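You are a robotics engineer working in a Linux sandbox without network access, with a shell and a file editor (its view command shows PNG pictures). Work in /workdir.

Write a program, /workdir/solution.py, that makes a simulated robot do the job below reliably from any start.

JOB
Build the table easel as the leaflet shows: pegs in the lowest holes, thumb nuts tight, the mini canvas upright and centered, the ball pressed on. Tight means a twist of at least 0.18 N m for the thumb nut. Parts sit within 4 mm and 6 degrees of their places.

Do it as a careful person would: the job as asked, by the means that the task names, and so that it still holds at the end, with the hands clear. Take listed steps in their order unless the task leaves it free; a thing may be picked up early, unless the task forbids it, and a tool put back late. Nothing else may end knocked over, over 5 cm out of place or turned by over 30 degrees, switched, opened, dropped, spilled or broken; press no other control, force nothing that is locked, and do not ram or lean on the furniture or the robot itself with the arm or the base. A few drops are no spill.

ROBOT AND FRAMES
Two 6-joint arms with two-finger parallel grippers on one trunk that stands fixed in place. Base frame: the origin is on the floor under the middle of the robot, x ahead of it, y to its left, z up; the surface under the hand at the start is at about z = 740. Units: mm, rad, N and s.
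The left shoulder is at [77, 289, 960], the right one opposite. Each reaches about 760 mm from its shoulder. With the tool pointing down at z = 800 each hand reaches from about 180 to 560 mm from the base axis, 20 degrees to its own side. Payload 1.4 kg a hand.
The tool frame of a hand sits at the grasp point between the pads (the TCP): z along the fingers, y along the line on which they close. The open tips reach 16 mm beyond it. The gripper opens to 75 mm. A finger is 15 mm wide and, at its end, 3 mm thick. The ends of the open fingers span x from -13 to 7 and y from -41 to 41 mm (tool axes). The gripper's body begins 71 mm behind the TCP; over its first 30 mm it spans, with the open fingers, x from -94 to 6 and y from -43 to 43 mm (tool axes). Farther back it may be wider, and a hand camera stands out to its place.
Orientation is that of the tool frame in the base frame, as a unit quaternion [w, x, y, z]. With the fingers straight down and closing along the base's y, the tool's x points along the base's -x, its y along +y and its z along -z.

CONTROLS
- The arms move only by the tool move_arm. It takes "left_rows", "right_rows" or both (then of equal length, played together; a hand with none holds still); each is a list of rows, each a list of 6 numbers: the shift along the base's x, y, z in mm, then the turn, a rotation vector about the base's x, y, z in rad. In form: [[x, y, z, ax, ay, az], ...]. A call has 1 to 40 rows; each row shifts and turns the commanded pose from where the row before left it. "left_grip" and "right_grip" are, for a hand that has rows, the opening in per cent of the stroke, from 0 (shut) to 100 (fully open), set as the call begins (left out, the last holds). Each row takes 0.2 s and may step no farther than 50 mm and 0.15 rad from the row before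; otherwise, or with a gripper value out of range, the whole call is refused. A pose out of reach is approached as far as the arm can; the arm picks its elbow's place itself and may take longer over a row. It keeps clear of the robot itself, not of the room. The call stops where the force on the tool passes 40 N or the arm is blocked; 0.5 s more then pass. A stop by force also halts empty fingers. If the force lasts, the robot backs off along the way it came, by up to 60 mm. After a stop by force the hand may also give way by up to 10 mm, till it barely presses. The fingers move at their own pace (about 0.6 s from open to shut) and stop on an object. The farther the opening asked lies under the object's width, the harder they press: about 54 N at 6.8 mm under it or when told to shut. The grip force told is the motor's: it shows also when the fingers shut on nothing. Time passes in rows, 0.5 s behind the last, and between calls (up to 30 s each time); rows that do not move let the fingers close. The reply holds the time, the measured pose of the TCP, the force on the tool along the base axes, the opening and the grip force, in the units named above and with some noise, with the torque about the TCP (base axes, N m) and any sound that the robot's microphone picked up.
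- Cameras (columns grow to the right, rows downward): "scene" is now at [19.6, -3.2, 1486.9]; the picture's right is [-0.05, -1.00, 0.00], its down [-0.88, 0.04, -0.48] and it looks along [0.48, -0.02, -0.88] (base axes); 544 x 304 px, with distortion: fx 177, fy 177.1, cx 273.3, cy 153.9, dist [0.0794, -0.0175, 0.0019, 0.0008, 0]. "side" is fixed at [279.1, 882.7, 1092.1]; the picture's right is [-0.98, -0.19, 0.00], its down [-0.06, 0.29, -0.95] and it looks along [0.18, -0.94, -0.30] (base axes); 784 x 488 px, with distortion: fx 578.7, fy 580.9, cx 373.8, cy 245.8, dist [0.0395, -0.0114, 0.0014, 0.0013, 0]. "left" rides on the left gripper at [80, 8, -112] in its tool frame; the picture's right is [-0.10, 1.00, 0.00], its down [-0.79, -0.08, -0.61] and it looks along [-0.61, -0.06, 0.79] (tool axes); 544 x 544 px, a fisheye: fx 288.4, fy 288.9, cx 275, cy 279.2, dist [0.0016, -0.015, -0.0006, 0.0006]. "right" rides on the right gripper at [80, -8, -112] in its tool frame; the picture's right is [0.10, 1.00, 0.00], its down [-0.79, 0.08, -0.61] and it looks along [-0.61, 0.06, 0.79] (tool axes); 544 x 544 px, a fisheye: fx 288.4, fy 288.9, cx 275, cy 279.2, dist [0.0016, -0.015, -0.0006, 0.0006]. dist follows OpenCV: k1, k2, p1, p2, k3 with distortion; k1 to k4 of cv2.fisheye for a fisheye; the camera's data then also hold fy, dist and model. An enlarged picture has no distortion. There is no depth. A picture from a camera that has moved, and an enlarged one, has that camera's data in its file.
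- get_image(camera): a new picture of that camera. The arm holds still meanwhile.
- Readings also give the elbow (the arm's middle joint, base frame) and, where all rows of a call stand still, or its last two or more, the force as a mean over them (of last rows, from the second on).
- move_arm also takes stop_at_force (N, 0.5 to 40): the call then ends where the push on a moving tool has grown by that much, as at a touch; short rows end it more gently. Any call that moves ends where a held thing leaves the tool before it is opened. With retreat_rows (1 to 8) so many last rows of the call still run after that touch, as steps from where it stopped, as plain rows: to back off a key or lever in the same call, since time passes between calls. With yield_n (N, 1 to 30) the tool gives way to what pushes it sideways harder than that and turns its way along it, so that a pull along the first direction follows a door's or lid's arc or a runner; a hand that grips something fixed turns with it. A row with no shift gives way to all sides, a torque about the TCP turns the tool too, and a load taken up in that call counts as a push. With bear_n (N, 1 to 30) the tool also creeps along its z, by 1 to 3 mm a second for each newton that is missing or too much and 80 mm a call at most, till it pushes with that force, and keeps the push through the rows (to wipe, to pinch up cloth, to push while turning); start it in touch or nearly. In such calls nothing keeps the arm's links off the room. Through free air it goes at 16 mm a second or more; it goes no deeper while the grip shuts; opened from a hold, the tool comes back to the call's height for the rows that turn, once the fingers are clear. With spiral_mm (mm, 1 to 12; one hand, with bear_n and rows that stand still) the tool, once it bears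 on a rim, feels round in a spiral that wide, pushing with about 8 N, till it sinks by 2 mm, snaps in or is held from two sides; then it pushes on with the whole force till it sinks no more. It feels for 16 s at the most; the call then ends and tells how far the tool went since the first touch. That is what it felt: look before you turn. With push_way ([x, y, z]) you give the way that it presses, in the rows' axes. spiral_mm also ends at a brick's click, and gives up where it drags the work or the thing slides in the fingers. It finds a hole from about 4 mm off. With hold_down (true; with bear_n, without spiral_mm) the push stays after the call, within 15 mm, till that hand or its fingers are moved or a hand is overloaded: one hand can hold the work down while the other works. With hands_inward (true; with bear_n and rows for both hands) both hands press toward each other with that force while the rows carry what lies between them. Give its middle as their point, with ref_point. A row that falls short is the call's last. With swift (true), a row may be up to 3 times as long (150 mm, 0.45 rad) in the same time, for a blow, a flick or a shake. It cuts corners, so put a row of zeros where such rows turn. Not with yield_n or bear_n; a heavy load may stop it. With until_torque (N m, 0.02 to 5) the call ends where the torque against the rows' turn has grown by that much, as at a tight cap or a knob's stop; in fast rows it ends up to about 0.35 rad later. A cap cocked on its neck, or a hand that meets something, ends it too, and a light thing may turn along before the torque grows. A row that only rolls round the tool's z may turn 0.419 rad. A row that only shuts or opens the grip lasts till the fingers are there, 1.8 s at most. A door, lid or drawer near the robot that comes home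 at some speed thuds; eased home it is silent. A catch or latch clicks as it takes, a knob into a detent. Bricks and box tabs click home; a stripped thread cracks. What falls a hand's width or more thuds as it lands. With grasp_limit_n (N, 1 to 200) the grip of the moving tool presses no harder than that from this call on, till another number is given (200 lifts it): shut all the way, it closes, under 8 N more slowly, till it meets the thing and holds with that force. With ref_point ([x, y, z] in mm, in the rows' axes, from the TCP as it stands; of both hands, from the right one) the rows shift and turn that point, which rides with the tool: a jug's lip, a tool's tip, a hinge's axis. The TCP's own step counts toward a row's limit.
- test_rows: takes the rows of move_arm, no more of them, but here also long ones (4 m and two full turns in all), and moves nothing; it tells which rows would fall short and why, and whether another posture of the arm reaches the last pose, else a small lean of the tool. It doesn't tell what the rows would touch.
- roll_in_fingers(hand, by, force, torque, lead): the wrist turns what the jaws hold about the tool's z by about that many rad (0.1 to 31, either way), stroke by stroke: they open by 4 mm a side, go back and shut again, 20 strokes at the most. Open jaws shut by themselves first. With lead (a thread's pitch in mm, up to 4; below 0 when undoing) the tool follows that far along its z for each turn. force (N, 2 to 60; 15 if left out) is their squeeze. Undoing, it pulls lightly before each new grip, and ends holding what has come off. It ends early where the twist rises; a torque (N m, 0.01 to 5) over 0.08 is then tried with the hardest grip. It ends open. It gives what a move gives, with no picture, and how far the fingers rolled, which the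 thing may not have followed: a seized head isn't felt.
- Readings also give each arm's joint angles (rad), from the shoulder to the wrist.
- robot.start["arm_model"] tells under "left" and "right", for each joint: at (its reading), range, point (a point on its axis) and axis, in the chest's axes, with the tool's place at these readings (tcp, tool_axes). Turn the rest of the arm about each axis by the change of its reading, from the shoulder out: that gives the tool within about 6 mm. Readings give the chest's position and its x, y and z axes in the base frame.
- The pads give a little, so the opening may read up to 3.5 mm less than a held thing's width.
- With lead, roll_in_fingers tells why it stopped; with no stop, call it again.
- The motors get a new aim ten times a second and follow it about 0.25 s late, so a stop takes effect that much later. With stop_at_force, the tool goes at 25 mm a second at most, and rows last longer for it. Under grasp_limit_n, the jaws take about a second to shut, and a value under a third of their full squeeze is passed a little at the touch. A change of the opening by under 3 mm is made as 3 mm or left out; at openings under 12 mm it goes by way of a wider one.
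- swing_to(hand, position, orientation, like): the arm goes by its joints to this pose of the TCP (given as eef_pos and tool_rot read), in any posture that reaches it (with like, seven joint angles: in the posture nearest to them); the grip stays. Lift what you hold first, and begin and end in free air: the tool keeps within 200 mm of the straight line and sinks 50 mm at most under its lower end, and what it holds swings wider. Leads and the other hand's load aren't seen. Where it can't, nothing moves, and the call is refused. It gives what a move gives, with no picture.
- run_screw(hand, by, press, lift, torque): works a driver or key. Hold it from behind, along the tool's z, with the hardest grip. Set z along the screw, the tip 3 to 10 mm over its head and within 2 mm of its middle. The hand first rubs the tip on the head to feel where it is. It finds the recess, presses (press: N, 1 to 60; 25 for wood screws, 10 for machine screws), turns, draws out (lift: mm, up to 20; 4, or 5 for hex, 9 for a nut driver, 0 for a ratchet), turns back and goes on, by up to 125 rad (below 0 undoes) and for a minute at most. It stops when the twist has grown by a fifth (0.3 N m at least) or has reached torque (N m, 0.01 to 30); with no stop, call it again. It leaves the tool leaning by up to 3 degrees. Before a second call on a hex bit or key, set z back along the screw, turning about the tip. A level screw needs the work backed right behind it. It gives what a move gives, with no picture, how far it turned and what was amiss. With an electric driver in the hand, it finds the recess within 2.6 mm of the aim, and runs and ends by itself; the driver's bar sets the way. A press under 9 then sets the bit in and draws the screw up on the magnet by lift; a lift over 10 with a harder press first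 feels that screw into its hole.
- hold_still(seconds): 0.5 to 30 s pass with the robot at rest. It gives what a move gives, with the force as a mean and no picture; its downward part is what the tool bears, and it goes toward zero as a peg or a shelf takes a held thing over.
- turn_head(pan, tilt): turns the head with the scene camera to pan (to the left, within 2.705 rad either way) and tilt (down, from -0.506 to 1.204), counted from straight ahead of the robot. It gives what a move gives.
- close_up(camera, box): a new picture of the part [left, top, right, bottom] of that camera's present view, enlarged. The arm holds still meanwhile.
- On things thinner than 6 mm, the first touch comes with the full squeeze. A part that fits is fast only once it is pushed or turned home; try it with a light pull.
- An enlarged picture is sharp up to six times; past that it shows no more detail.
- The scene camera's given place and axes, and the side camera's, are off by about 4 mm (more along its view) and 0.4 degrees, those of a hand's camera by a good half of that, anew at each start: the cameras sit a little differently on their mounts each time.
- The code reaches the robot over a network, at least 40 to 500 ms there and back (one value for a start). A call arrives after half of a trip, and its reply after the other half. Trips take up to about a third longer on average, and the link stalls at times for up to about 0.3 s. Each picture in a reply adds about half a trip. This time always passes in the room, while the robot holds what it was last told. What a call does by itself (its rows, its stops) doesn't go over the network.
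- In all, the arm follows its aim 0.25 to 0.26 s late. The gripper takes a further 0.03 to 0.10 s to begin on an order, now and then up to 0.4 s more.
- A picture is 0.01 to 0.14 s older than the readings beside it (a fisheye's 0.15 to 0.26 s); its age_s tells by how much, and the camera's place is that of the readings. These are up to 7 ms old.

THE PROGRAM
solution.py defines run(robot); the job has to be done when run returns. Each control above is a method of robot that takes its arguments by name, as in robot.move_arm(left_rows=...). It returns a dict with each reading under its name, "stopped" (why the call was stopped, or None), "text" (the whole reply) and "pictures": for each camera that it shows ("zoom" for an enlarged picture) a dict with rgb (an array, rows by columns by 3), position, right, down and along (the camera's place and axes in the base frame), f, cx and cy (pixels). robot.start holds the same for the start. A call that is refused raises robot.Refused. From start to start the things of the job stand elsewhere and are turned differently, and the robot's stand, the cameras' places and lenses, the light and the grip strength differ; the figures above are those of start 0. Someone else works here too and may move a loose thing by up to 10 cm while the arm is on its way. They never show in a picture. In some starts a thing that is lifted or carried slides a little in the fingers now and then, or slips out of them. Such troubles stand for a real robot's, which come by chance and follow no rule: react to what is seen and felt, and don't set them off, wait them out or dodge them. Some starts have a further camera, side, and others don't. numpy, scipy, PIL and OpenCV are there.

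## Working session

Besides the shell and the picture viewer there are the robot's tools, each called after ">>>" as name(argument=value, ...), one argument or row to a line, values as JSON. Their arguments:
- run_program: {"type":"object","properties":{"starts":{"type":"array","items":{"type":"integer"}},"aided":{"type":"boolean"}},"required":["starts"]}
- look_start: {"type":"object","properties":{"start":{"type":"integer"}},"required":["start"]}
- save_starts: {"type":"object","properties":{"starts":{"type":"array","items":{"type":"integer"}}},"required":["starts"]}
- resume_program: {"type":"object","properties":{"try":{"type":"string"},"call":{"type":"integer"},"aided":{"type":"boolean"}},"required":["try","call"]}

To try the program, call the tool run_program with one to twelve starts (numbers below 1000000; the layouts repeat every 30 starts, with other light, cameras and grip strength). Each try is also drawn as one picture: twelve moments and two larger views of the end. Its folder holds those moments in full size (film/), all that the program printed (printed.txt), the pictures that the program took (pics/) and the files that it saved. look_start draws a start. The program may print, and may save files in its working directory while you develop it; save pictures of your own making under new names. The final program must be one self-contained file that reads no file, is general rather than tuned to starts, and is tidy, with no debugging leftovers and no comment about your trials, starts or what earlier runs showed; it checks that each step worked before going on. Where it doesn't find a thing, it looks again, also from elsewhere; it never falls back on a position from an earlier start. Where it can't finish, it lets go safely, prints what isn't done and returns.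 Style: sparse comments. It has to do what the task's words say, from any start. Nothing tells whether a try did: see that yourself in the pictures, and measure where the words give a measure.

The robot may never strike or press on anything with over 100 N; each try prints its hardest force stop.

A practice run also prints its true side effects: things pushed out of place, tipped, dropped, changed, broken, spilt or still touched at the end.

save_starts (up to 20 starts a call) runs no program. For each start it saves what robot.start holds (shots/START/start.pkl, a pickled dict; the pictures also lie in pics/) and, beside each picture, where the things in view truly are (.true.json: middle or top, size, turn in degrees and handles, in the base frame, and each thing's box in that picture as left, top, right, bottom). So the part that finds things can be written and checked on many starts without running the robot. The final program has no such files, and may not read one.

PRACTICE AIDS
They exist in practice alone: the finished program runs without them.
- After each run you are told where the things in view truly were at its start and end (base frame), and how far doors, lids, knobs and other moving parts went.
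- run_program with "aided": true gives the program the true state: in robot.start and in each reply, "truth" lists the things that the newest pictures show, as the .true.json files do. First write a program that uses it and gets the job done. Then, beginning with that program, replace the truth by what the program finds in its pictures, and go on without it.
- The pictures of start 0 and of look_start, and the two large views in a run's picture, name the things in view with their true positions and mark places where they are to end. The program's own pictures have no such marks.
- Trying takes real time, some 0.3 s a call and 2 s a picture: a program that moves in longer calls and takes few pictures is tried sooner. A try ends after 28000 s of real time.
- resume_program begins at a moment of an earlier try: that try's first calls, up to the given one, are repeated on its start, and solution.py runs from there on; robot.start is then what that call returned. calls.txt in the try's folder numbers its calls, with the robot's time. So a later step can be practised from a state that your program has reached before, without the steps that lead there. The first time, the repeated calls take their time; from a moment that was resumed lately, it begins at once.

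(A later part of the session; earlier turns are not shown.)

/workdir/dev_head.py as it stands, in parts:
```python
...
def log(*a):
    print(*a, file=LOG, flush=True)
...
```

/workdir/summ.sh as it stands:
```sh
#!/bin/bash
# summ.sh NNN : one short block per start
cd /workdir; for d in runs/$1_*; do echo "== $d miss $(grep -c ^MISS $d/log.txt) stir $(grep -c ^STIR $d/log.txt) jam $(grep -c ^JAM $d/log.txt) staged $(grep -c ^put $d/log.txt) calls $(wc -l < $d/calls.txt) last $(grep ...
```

```bash
cd /workdir && for s in 8 5; do echo == $s; grep "^calibrate\|#\|^head\|TROUBLE\|^found base" runs/047_start$s/log.txt | head -30 | cut -c1-150; done; echo; grep "^calibrate\|#\|^head\|TROUBLE" runs/039_start8/log.txt | head -24 | cut -c1-150
```

```text
== 8
found base [333.86 140.06 765.88]
calibrate left base 125.8 [('holder', 0.87), ('canvas', 0.95), ('base', 0.88), ('ledge', 0.99), ('clamp', 0.93), ('nut', 0.91), ('ball', 0.84), ('peg'
calibrate left base 31.0 [('holder', 0.87), ('canvas', 0.86), ('base', 0.93), ('ledge', 0.94), ('upright', 0.93), ('upright', 0.83), ('mast', 0.98)] [
calibrate left base 22.5 [('base', 0.87), ('ledge', 0.99), ('rail', 0.97), ('ball', 0.88), ('peg', 0.86), ('block', 0.95)] [-0.97 -2.16 -1.71  0.14 -0
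calibrate left base 12.0 [('holder', 0.87), ('canvas', 0.94), ('base', 0.96), ('ledge', 0.96), ('ball', 0.87), ('peg', 0.81)] [ 0.68 -0.35 -0.55  0.27
calibrate left base 12.4 [('holder', 0.69), ('canvas', 0.98), ('base', 0.99), ('ledge', 0.99), ('upright', 0.0), ('ball', 0.87)] [ 1.9   0.75 -0.38 -0
calibrate left upright 11.3 [('holder', 0.89), ('canvas', 0.76), ('upright', 0.87), ('upright', 0.78), ('mast', 0.84)] [-0.13  1.66  0.53 -0.15 -0.19 
calibrate left mast 12.1 [('upright', 0.95), ('upright', 0.94), ('mast', 0.89)] [-0.78 -0.68 -0.62 -0.02 -0.08 -0.17]
calibrate left upright 10.5 [('upright', 0.84), ('upright', 0.88), ('mast', 0.97)] [ 0.51  0.87  0.26 -0.33 -0.3  -0.01]
calibrate right base 128.6 [('holder', 0.92), ('canvas', 0.92), ('base', 0.93), ('ledge', 0.99), ('upright', 0.91), ('upright', 0.91), ('nut', 0.87), 
calibrate right base 29.0 [('base', 0.97)] [-6.41 -0.77  1.58  0.2   1.12 -0.99]
calibrate right base 16.0 [('base', 0.5), ('upright', 0.71), ('upright', 0.75), ('mast', 0.71)] [ -4.44 -12.17   2.79  -0.81  -0.01   0.05]
calibrate right base 16.0 [('canvas', 0.26), ('base', 0.59)] [-5.26 -2.72 10.38 -2.04  0.12  0.73]
calibrate right base 13.7 [('holder', 0.62), ('canvas', 0.42), ('base', 0.5), ('ledge', 0.11)] [-8.95 -2.17  6.5   0.3   0.69  0.63]
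calibrate right base 14.9 [('base', 0.52), ('upright', 0.77)] [-3.45 -5.27 10.78 -1.13 -0.26  0.49]
calibrate right base 15.4 [('canvas', 0.83), ('base', 0.55)] [-8.71 -5.04  2.93 -0.15  1.22  0.55]
calibrate right base 14.2 [('base', 0.5), ('ledge', 0.1)] [-6.03 -5.95  4.81 -1.09 -0.01  0.27]
calibrate right base 14.7 [('base', 0.46), ('upright', 0.82), ('mast', 0.64)] [ -7.36 -10.76   3.63  -0.89   0.38   0.45]
calibrate right base 16.2 [('base', 0.45), ('upright', 0.66), ('upright', 0.16), ('mast', 0.78)] [-2.24 -6.76  6.11  1.11 -0.2   0.37]
calibrate right base 15.2 [('base', 0.43), ('upright', 0.66)] [-1.27 -8.88  7.02  0.98 -0.02  0.41]
calibrate right base 14.9 [('base', 0.49), ('upright', 0.81), ('upright', 0.82), ('mast', 0.73)] [ -7.7  -10.51   3.07  -1.     0.43   0.32]
calibrate right base 16.1 [('holder', 0.6), ('canvas', 0.47), ('base', 0.39), ('upright', 0.65), ('upright', 0.26), ('mast', 0.77)] [-6.43 -6.63  6.51
calibrate right base 15.1 [('holder', 0.82), ('canvas', 0.65), ('base', 0.53), ('ledge', 0.11), ('upright', 0.76)] [-8.52 -1.42  5.7   0.93  0.24  0.6
calibrate right base 14.2 [('base', 0.5), ('ledge', 0.08)] [-6.25 -8.22  5.44 -0.8   0.32  0.14]
calibrate right base 15.5 [('holder', 0.58), ('canvas', 0.48), ('base', 0.54), ('upright', 0.62), ('upright', 0.71), ('mast', 0.75)] [-7.84 -5.31  5.9
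calibrate right base 15.0 [('base', 0.41), ('upright', 0.68), ('upright', 0.17), ('mast', 0.77)] [ 1.25 -6.78  6.06  1.09 -0.18  0.36]
calibrate right base 13.3 [('base', 0.54)] [-9.37  1.32  6.24 -0.3   0.73 -0.02]
calibrate right base 13.8 [('holder', 0.6), ('canvas', 0.4), ('base', 0.51), ('upright', 0.71)] [-7.35  0.3   9.19  0.8   0.4   0.56]
calibrate right base 15.4 [('base', 0.54), ('upright', 0.77)] [-4.26 -5.44  9.13 -1.06 -0.07  0.6 ]
TROUBLE the right hand's camera can't make out the parts 
== 5
found base [532.42 182.45 765.88]
calibrate left base 132.8 [('base', 0.95), ('ledge', 0.98), ('rail', 0.97), ('ball', 0.86)] [ 0.6   0.19 -8.95 -1.14 -1.52 -0.36]
calibrate left base 37.3 [('base', 0.99), ('ledge', 0.96), ('clamp', 0.96), ('upright', 0.9), ('peg', 0.9), ('peg', 0.91)] [-6.25 -3.15 -3.58 -1.25  0
calibrate left base 20.4 [('canvas', 0.95), ('base', 0.97), ('upright', 0.0), ('upright', 0.0), ('mast', 0.79), ('ball', 0.86), ('peg', 0.82)] [-1.36 
calibrate left base 15.1 [('base', 0.21), ('ledge', 0.93), ('upright', 0.94), ('upright', 0.84), ('mast', 0.0), ('peg', 0.8), ('peg', 0.75)] [-0.22  0
calibrate left base 14.8 [('base', 0.3), ('ledge', 0.24), ('rail', 0.25), ('clamp', 0.0), ('ball', 0.16), ('peg', 0.43), ('peg', 0.0)] [-0.81 -9.95 -3
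calibrate left base 13.3 [('base', 0.26), ('ledge', 0.92), ('ball', 0.82), ('peg', 0.84), ('peg', 0.84)] [ 0.13 -0.11 -1.83 -0.32 -0.32  0.33]
calibrate left base 14.3 [('base', 0.45), ('ledge', 0.79), ('peg', 0.79), ('peg', 0.8)] [ 6.03 -2.65  2.1  -0.07 -0.83 -1.01]
calibrate left base 14.0 [('base', 0.25), ('ledge', 0.94), ('ball', 0.84), ('peg', 0.87), ('peg', 0.83)] [ 0.94  6.08  2.48  0.83 -0.67  0.68]
calibrate left base 13.3 [('base', 0.23), ('ledge', 0.92), ('ball', 0.84), ('peg', 0.89), ('peg', 0.89)] [ 1.51 -1.09 -0.47 -0.33 -0.68  0.15]
calibrate left base 13.7 [('base', 0.43), ('ledge', 0.46), ('ball', 0.22), ('peg', 0.09), ('peg', 0.08)] [  4.08 -10.58   1.72  -0.78  -0.39   0.11]
calibrate left base 13.8 [('base', 0.17), ('ledge', 0.94), ('peg', 0.88), ('peg', 0.86)] [ 0.53 -0.81 -0.56 -0.36 -0.23  0.17]
calibrate left base 13.9 [('base', 0.24), ('ledge', 0.94), ('peg', 0.87), ('peg', 0.88)] [ 1.48 -1.35 -1.03 -0.47 -0.77  0.26]
calibrate left base 13.3 [('base', 0.47), ('ledge', 0.41), ('peg', 0.31)] [ 7.27 -0.18 -1.77 -0.55 -0.22 -0.07]
calibrate left base 15.2 [('base', 0.47), ('ledge', 0.29), ('peg', 0.19), ('peg', 0.08)] [ 1.13 -9.14 -4.9  -0.7   1.09  0.05]
calibrate left base 13.4 [('base', 0.43), ('ledge', 0.76), ('clamp', 0.94), ('peg', 0.22)] [  6.18 -11.04  -1.68  -0.92  -0.35  -1.21]
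calibrate left base 14.2 [('holder', 0.77), ('canvas', 0.96), ('base', 0.19), ('upright', 0.76), ('upright', 0.77), ('mast', 0.76), ('peg', 0.89), ('p
calibrate left base 14.5 [('holder', 0.84), ('canvas', 0.92), ('base', 0.19), ('ledge', 0.97), ('upright', 0.89), ('upright', 0.48), ('mast', 0.0), ('
calibrate left base 13.3 [('holder', 0.88), ('canvas', 0.95), ('base', 0.09), ('upright', 0.0), ('upright', 0.83)] [-0.36 -0.67 -0.77  0.01  0.3  -0.0
calibrate left base 13.8 [('holder', 0.83), ('canvas', 0.84), ('base', 0.19), ('upright', 0.78), ('upright', 0.61), ('mast', 0.85)] [ 1.24  0.28  0.3 
calibrate left base 12.6 [('holder', 0.81), ('canvas', 0.97), ('base', 0.09), ('upright', 0.86), ('upright', 0.88), ('mast', 0.82), ('peg', 0.93), ('p
calibrate right base 151.0 [('base', 0.97), ('ledge', 0.21), ('peg', 0.05), ('peg', 0.04)] [-16.25  39.34 -27.28   1.01  -0.18  -0.07]
calibrate right base 26.4 [('base', 0.91), ('ball', 0.05)] [ 1.01 -2.99 -3.71  0.09  0.04 -0.48]
calibrate right base 16.1 [('base', 0.94), ('ledge', 0.17), ('rail', 0.23), ('nut', 0.04), ('nut', 0.01), ('ball', 0.21), ('peg', 0.06)] [-2.73  0.57 
calibrate right base 13.8 [('base', 0.97), ('peg', 0.04), ('peg', 0.04)] [-0.71 -0.57  1.14  0.12 -0.16 -0.22]
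calibrate right base 11.0 [('base', 0.92), ('ledge', 0.12), ('peg', 0.0), ('peg', 0.0)] [ 0.54  0.23  2.79 -0.05 -0.03  0.  ]
calibrate right rail 13.5 [('ledge', 0.22), ('rail', 0.13), ('clamp', 0.03), ('nut', 0.02), ('nut', 0.08), ('ball', 0.1), ('peg', 0.02), ('block', 0.0
calibrate right rail 12.8 [('ledge', 0.24), ('rail', 0.12), ('clamp', 0.09), ('nut', 0.01), ('nut', 0.02), ('block', 0.03)] [ 0.78 -0.68  0.41  0.14  
calibrate right ledge 11.8 [('base', 0.93), ('ledge', 0.16), ('rail', 0.1), ('clamp', 0.04), ('nut', 0.02), ('nut', 0.24), ('ball', 0.05), ('peg', 0.0
calibrate right rail 14.2 [('ledge', 0.22), ('rail', 0.17), ('nut', 0.02), ('nut', 0.03), ('ball', 0.11), ('block', 0.06)] [ 1.35  2.08  0.1  -0.26 -0

calibrate left base 125.9 [('holder', 0.86), ('canvas', 0.95), ('base', 0.89), ('ledge', 0.99), ('clamp', 0.94), ('nut', 0.9), ('ball', 0.82), ('peg',
calibrate left base 31.0 [('holder', 0.87), ('canvas', 0.86), ('base', 0.94), ('ledge', 0.93), ('upright', 0.93), ('upright', 0.82), ('mast', 0.98)] [
calibrate left base 22.5 [('base', 0.87), ('ledge', 0.98), ('rail', 0.97), ('ball', 0.88), ('peg', 0.87), ('block', 0.95)] [-0.55 -2.53 -1.69  0.02 -0
calibrate left base 12.0 [('holder', 0.87), ('canvas', 0.95), ('base', 0.96), ('ledge', 0.96), ('ball', 0.87), ('peg', 0.81)] [ 0.89 -0.22 -0.87  0.16
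calibrate left base 12.4 [('holder', 0.71), ('canvas', 0.97), ('base', 0.98), ('ledge', 0.97), ('upright', 0.0), ('ball', 0.87)] [ 1.02  0.56  0.06 -0
calibrate left upright 11.3 [('holder', 0.88), ('canvas', 0.74), ('upright', 0.88), ('upright', 0.78), ('mast', 0.85)] [-0.17  2.08  0.53 -0.13 -0.28 
calibrate left mast 12.1 [('upright', 0.94), ('upright', 0.95), ('mast', 0.89)] [-0.59  0.18 -0.67  0.05 -0.22 -0.04]
calibrate left upright 10.5 [('upright', 0.86), ('upright', 0.89), ('mast', 0.98)] [ 0.08  0.41  0.08 -0.21 -0.31 -0.02]
calibrate right base 128.7 [('holder', 0.92), ('canvas', 0.93), ('base', 0.93), ('ledge', 0.99), ('upright', 0.9), ('upright', 0.89), ('nut', 0.93), (
calibrate right base 28.9 [('base', 0.97)] [-6.16 -0.38  1.59  0.07  1.09 -1.16]
calibrate right base 15.9 [('base', 0.93), ('upright', 0.71), ('upright', 0.8), ('mast', 0.86)] [ 2.46 -1.15 -0.03  0.11 -0.05 -0.11]
calibrate right base 12.0 [('canvas', 0.88), ('base', 0.95)] [-3.2   0.08 -0.05 -0.42  0.19  0.41]
calibrate right base 12.2 [('base', 0.97), ('ledge', 0.99), ('rail', 0.73), ('nut', 0.69), ('ball', 0.86), ('peg', 0.0), ('block', 0.96)] [-2.94  1.53
calibrate right rail 12.3 [('ledge', 0.94), ('rail', 0.68), ('clamp', 0.92), ('nut', 0.84), ('ball', 0.85), ('peg', 0.86), ('block', 0.96)] [-0.27 -1.
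calibrate right rail 11.1 [('base', 0.97), ('ledge', 0.97), ('rail', 0.96), ('clamp', 0.79), ('nut', 0.93), ('ball', 0.84), ('peg', 0.89), ('block', 0
calibrate right rail 10.8 [('ledge', 0.99), ('rail', 0.98), ('clamp', 0.96), ('nut', 0.94), ('nut', 0.89), ('peg', 0.9), ('block', 0.95)] [-1.3   0.26
head [-1.99  1.56  0.38  0.1   0.13 -0.07] [np.float64(0.91), np.float64(0.96), np.float64(0.98), np.float64(0.99), np.float64(0.83), np.float64(0.96)
TROUBLE the peg isn't where it was 
TROUBLE the peg isn't in the fingers as it should be 
TROUBLE the peg isn't in the fingers as it should be 
TROUBLE the peg isn't in the fingers as it should be 
TROUBLE the peg isn't in the fingers as it should be 
TROUBLE the peg isn't in the fingers as it should be 
TROUBLE the peg isn't in the fingers as it should be 
```

View /workdir/runs/047_start8/film.png

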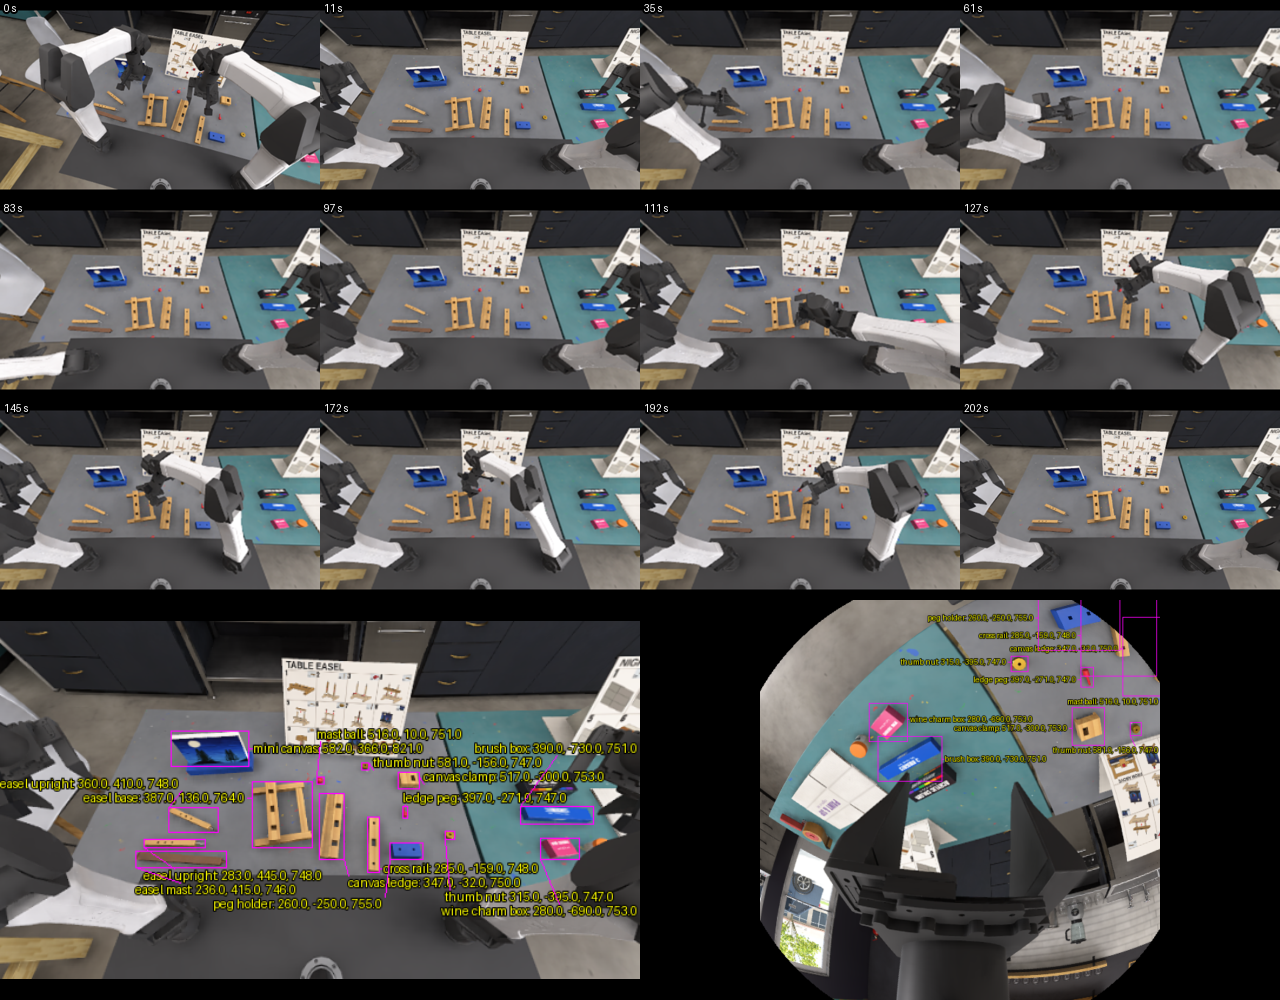

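```bash
cd /workdir && for d in runs/039_* runs/047_*; do echo -n "$(grep -c ^calibrate $d/log.txt) "; done; echo; ./summ.sh 047 5 | cut -c1-200 | grep -v "^VERDICT.*\-[0-9][0-9][0-9]"; python - <<'E'
import glob,re,numpy as np
v=[]
for f in glob.glob('runs/039_*/log.txt')+[f'runs/047_start{s}/log.txt' for s in (17,15,3,12,30,32,36,39)]:
    for l in open(f):
        if l.startswith('calibrate'):
            mark=l.split()[2]; q=re.findall(r"\('(\w+)', ([\d.]+)\)",l)
            big=[float(x) for k,x in q if k in('base','ledge','rail','mast','upright','canvas','holder','clamp','block')]
            v.append((sum(x>0.6 for x in big)/len(big),len(big),l[:170]))
for x in sorted(v)[:8]: print(x)
E
```

```text
16 16 16 16 16 16 16 16 16 16 16 16 16 16 16 16 16 16 20 16 16 28 40 28 
== runs/047_start12 miss 0 stir 0 jam 4 staged 4 calls 730 last 15 ball 1191 114
655:DONE 1191 114
VERDICT upright[0,0,0] upright[-1,0,0] peg[0,-2,0] peg[-1,-2,-1] ledge[-1,0,-1] rail[-1,1,1] nut[0,1,1] nut[-1,0,1] mast[0,2,0] canvas[0,3,-1] clamp[-1,3,-1] ball[0,3,-1]
== runs/047_start15 miss 1 stir 3 jam 1 staged 5 calls 766 last 15 ball 1309 127
675:DONE 1309 127
VERDICT upright[1,0,0] upright[0,0,0] peg[0,-1,0] peg[0,-2,-1] ledge[-1,0,-1] rail[-1,1,1] nut[1,0,1] nut[0,0,1] mast[0,2,0] canvas[0,3,-1] clamp[0,2,-1] ball[0,3,-1]
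== runs/047_start17 miss 1 stir 1 jam 1 staged 5 calls 781 last 15 ball 1251 122
344:TROUBLE the nut isn't where it was 
703:DONE 1251 122
VERDICT upright[0,1,0] upright[-1,1,0] peg[-1,-1,0] peg[-1,-1,0] ledge[-1,0,-1] rail[-1,2,1] nut[0,1,1] nut[-1,1,1] mast[0,2,0] canvas[-2,4,-1] clamp[-1,3,-1] ball[0,3,-1]
== runs/047_start3 miss 0 stir 1 jam 1 staged 3 calls 707 last 15 ball 1146 111
652:DONE 1146 111
VERDICT upright[0,0,0] upright[0,1,0] peg[-1,-1,0] peg[-1,-1,0] ledge[1,0,-1] rail[-1,2,1] nut[0,1,1] nut[0,1,1] mast[0,2,0] canvas[-1,3,-1] clamp[0,2,-1] ball[0,3,-1]
== runs/047_start30 miss 0 stir 1 jam 10 staged 5 calls 831 last 15 ball 1478 142
98:TROUBLE the ball isn't where it was 
612:RESEAT canvas right 1.5973556123550163 False
753:DONE 1478 142
VERDICT upright[0,0,0] upright[0,0,0] peg[0,-2,0] peg[-1,-2,0] ledge[1,0,-1] rail[0,2,1] nut[0,1,0] nut[0,0,1] mast[-1,2,0] canvas[-1,3,-1] clamp[0,3,-1] ball[0,4,-2]
== runs/047_start32 miss 1 stir 4 jam 4 staged 4 calls 785 last 15 ball 1328 126
704:DONE 1328 126
VERDICT upright[1,0,0] upright[0,1,0] peg[0,-2,0] peg[0,0,0] ledge[0,0,-1] rail[-1,1,1] nut[1,0,1] nut[0,1,1] mast[0,2,0] canvas[1,3,-1] clamp[0,3,-1] ball[-1,4,-1]
== runs/047_start34 miss 0 stir 0 jam 0 staged 0 calls 54 last 
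98:TROUBLE the left hand's camera can't make out the parts 
== runs/047_start36 miss 0 stir 2 jam 6 staged 5 calls 807 last 15 ball 1366 131
715:DONE 1366 131
VERDICT upright[1,0,0] upright[0,1,0] peg[1,-1,0] peg[0,-1,0] ledge[1,0,-1] rail[0,2,1] nut[0,1,0] nut[1,2,0] mast[1,2,0] canvas[-1,3,-1] clamp[1,4,-1] ball[1,5,-2]
== runs/047_start39 miss 1 stir 3 jam 9 staged 4 calls 774 last 15 ball 1271 124
111:TROUBLE the peg isn't where it was 
730:DONE 1271 124
VERDICT upright[-1,0,0] upright[-1,0,0] peg[-1,-1,0] peg[-1,-3,-1] ledge[-1,-1,-1] rail[-1,1,1] nut[0,1,1] nut[0,-1,1] mast[-1,2,0] canvas[-3,2,-1] clamp[-1,3,-1] ball[-1,3,-1]
== runs/047_start40 miss 0 stir 0 jam 0 staged 0 calls 73 last 
108:TROUBLE the right hand's camera can't make out the parts 
== runs/047_start5 miss 0 stir 0 jam 0 staged 0 calls 164 last -2 parts 167 19
129:TROUBLE the ledge isn't where it was 
149:TROUBLE the ledge isn't where it was 
167:TROUBLE the ledge isn't where it was 
185:TROUBLE the ledge isn't where it was 
203:TROUBLE the ledge isn't where it was 
== runs/047_start8 miss 0 stir 0 jam 0 staged 0 calls 71 last 
101:TROUBLE the right hand's camera can't make out the parts 
(0.4, 5, "calibrate left base 41.7 [('base', 0.86), ('ledge', 0.97), ('rail', 0.0), ('clamp', 0.0), ('nut', 0.0), ('ball', 0.86), ('block', 0.0)] [ -1.27 -12.89  -0.85   0.44  -0.6")
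(0.4, 5, "calibrate right base 11.7 [('base', 0.98), ('ledge', 0.99), ('upright', 0.0), ('upright', 0.54), ('mast', 0.07), ('peg', 0.65), ('peg', 0.91)] [-0.99  0.05  0.79  0.13 -0")
(0.5714285714285714, 7, "calibrate right base 15.0 [('holder', 0.91), ('canvas', 0.79), ('base', 0.97), ('ledge', 0.99), ('upright', 0.44), ('upright', 0.1), ('mast', 0.0)] [-0.01 -1.27  0.68 -0.")
(0.6, 5, "calibrate left base 10.9 [('canvas', 0.89), ('base', 0.97), ('upright', 0.51), ('upright', 0.01), ('mast', 0.92)] [-0.07 -0.3   0.17 -0.02  0.04 -0.04]\n")
(0.6, 5, "calibrate left base 12.1 [('canvas', 0.96), ('base', 0.96), ('upright', 0.46), ('upright', 0.14), ('mast', 0.93)] [-1.86  1.55 -0.4   0.24  0.33 -0.21]\n")
(0.6, 5, "calibrate left base 20.4 [('canvas', 0.95), ('base', 0.96), ('upright', 0.0), ('upright', 0.0), ('mast', 0.76), ('ball', 0.86)] [-1.03 -1.88 -0.76  0.1  -0.56  0.08]\n")
(0.6, 5, "calibrate left base 21.0 [('holder', 0.24), ('canvas', 0.0), ('base', 0.94), ('ledge', 0.96), ('clamp', 0.89), ('peg', 0.79), ('peg', 0.85)] [ 0.46 -1.71 -2.2   0.48  0.6")
(0.6, 5, "calibrate left base 21.1 [('holder', 0.38), ('canvas', 0.0), ('base', 0.94), ('ledge', 0.96), ('clamp', 0.88), ('peg', 0.8), ('peg', 0.85)] [ 1.24 -1.34 -0.99  0.36  0.68")grep: warning: stray \ before -
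```

```bash
cd /workdir; ls; wc -l src/*.py; cat build.sh; cat dev_head.py; cat x10.py xall.py
```

```text
__pycache__
build.sh
calls.py
dev_head.py
dl.sh
drop.sh
e1.py
e2.py
e3.py
e4.py
err.pkl
exp1.py
exp2.py
exp3.py
exp4.py
exp5.py
fake.py
geo.json
geo.py
geo_new.json
lastlog.sh
lib.py
meas.py
off.py
old
part.sh
pic.py
pics
runs
seg.sh
shots
solution.py
src
start0
study.py
study2.py
sub.py
summ.sh
t_ball.py
t_canvas.py
t_col.py
t_det.py
t_err0.py
t_err1.py
t_err2.py
t_err3.py
t_fing.py
t_fl.py
t_geo.py
t_grip.py
t_grip2.py
t_hold.py
t_kin.py
t_lag.py
t_mem.py
t_mos.py
t_pick.py
t_pitch.py
t_q.py
t_rail.py
t_reach.py
t_site.py
t_tumble.py
t_view.py
tile.py
tmp
x1.py
x10.py
x11.py
x12.py
x13.py
x14.py
x15.py
x2.py
x3.py
x4.py
x5.py
x6.py
x7.py
x8.py
x9.py
xall.py
xr.py
   103 src/a_geom.py
    59 src/b_kin.py
    74 src/c_cam.py
   111 src/d_shape.py
    79 src/e_parts.py
   239 src/f_fit.py
   185 src/g_arm.py
   139 src/h_plan.py
   113 src/i_grips.py
   166 src/i_plot.py
   128 src/j_bench.py
   254 src/j_survey.py
   314 src/k_handle.py
   370 src/l_mate.py
    99 src/l_nut.py
   128 src/m_site.py
   224 src/n_build.py
  2785 total
#!/bin/bash
# build.sh extra.py...  -> solution.py (dev build)
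cd /workdir; cat src/[a-y]_*.py dev_head.py "$@" > solution.py; python -m py_compile solution.py && wc -l solution.py

import pickle, time, traceback
LOG = open("log.txt", "w")
np.set_printoptions(precision=2, suppress=True, linewidth=200)
def log(*a):
    print(*a, file=LOG, flush=True)
NAMES={'easel base':'base','easel upright':'upright','ledge peg':'peg','canvas ledge':'ledge','cross rail':'rail','thumb nut':'nut','easel mast':'mast','mini canvas':'canvas','canvas clamp':'clamp','mast ball':'ball','canvas holder':'holder','peg holder':'block'}
def truth_pose(t):
    T=pose(t['centre'],rot(EZ*t['yaw']*DEG)@rot(EX*t['tilt']*DEG))
    if t['name']=='mini canvas': return T@turn(EX,-math.pi/2)@shift(0,0,-75)
    if t['name']=='ledge peg': T=T@turn(EX,math.pi)
    return T@shift(0,0,-t['size'][2]/2)
def aided(robot, cls=None):
    b = (cls or Planner)(Spy(robot))
    b.things = [new_thing(NAMES[t['name']], truth_pose(t), 1, 1) for t in robot.start['truth'] if t['name'] in NAMES]
    b.of_kind('base')[0].loosen()
    x = b.of_kind('block')[0].T[0, 3] + 340
    b.edge = x - 340 - 95
    b.fixtures = [Node(np.eye(4), shape=Shape(WHITE).solid([(x + a, y, z) for y in (-400, 300) for a, z in ((0, 740), (150, 1010), (250, 740))]).done())]
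    for a in b.arms: b.aim_camera(a)
    for a in b.arms: a.follow([PARKED])
    return b

class Spy:
    def __init__(self, robot, calls=0):
        self.__dict__.update(r=robot, calls=calls, start=robot.start, Refused=robot.Refused, last=None, known={})
    def __getattr__(self, name):
        f = getattr(self.r, name)
        def call(**kw):
            self.calls += 1
            r = f(**kw); self.last = r
            if name in ('get_image', 'close_up'):
                for k in {t['name'] for t in r.get('truth', [])}: self.known[k] = [t for t in r['truth'] if t['name'] == k]
            extra = [l for l in r['text'].split('\n') if not l.startswith(('time', 'left_', 'right_', 'chest', 'head', 'left j', 'right j', 'picture', 'truth', 'stops so far')) and l.strip()]
            if extra and name not in ('get_image', 'close_up'): log('   #', self.calls, name, *extra)
            return r
        return call
class _P(pickle.Pickler):
    def persistent_id(self, o):
        if isinstance(o, Spy): return ('robot',)
        if isinstance(o, type) and globals().get(o.__name__) is o and o.__module__ == __name__: return ('class', o.__name__)
        if isinstance(o, Shape):
            for k, s in SHAPES.items():
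                if s is o: return ('shape', k)
        if isinstance(o, Seat): return ('seat', SEATS.index(o))
def save(tag, b, **more):
    with open(f'state_{tag}.pkl', 'wb') as f: _P(f).dump((b, b.robot.calls, more))
    log('SAVED', tag, 'call', b.robot.calls)
def load(robot, path):
    spy = Spy(robot)
    class U(pickle.Unpickler):
        def persistent_load(self, p):
            return spy if p[0] == 'robot' else globals()[p[1]] if p[0] == 'class' else SHAPES[p[1]] if p[0] == 'shape' else SEATS[p[1]]
    b, spy.calls, more = U(open('/workdir/runs/' + path, 'rb')).load()
    return b, more
def truth(b, *kinds):
    return [(NAMES[t['name']], t['centre'], t['yaw'], t['tilt']) for t in b.robot.get_image(camera='scene')['truth'] if NAMES.get(t['name']) in kinds]
SHOWN = [0]
def show(fit, views):
    ims = []
    for view in views:
        im = view.rgb.copy()
        for t in fit.traces:
            if t.view is not view: continue
            for p, h in zip(t.uv + t.offsets()[:, None] * t.across, t.hit):
                cv2.circle(im, tuple(int(round(c * 16)) for c in p), 12, (0, 255, 0) if h > .3 else (255, 0, 255), -1, cv2.LINE_AA, 4)
        ims.append(cv2.resize(im, (544, 544)) if im.shape[:2] != (544, 544) else im)
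    SHOWN[0] += 1
    cv2.imwrite(f'w{SHOWN[0]:03d}.jpg', np.hstack(ims)[..., ::-1]); log('     shown', SHOWN[0])
def judge(b, n, fresh=False):
    if fresh and 'truth' in b.robot.start: b.robot.get_image(camera='scene')
    T = b.robot.known
    if 'easel base' not in T: return ''
    seat = SEATS[n]; t = T['easel base'][0]
    beam = truth_pose(t) @ BEAM
    want = apply(seat.poses[0], SHAPES[seat.kind].centre)
    c = [apply(inv(beam), t['centre']) - want for name, ts in T.items() if NAMES.get(name) == seat.kind for t in ts]
    return f"{seat.kind}{np.round(min(c, key=norm), 0).astype(int).tolist()}".replace(' ', '') if c else seat.kind + '?'
def job(b, first):
    t0 = time.time()
    try:
        for n, (name, step, attempts) in list(enumerate(b.steps(), -2))[first + 2:]:
            b.persist(step, attempts); save('p' if n == -2 else f'{n + 1}', b)
            log('CLOCK', n, name.split()[-1], round(time.time() - t0), round(time.process_time()), *[judge(b, k).lstrip('abcdefghijklmnopqrstuvwxyz') for k in range(min(n + 1, 12))])
        log('DONE', round(time.time() - t0), round(time.process_time()))
    except Exception:
        log('FAILED', traceback.format_exc())
    b.stand_back()
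    log('VERDICT', *[judge(b, n, n == 0) for n in range(12)])
def run(robot):
    job(Builder(Spy(robot)), -2)
```

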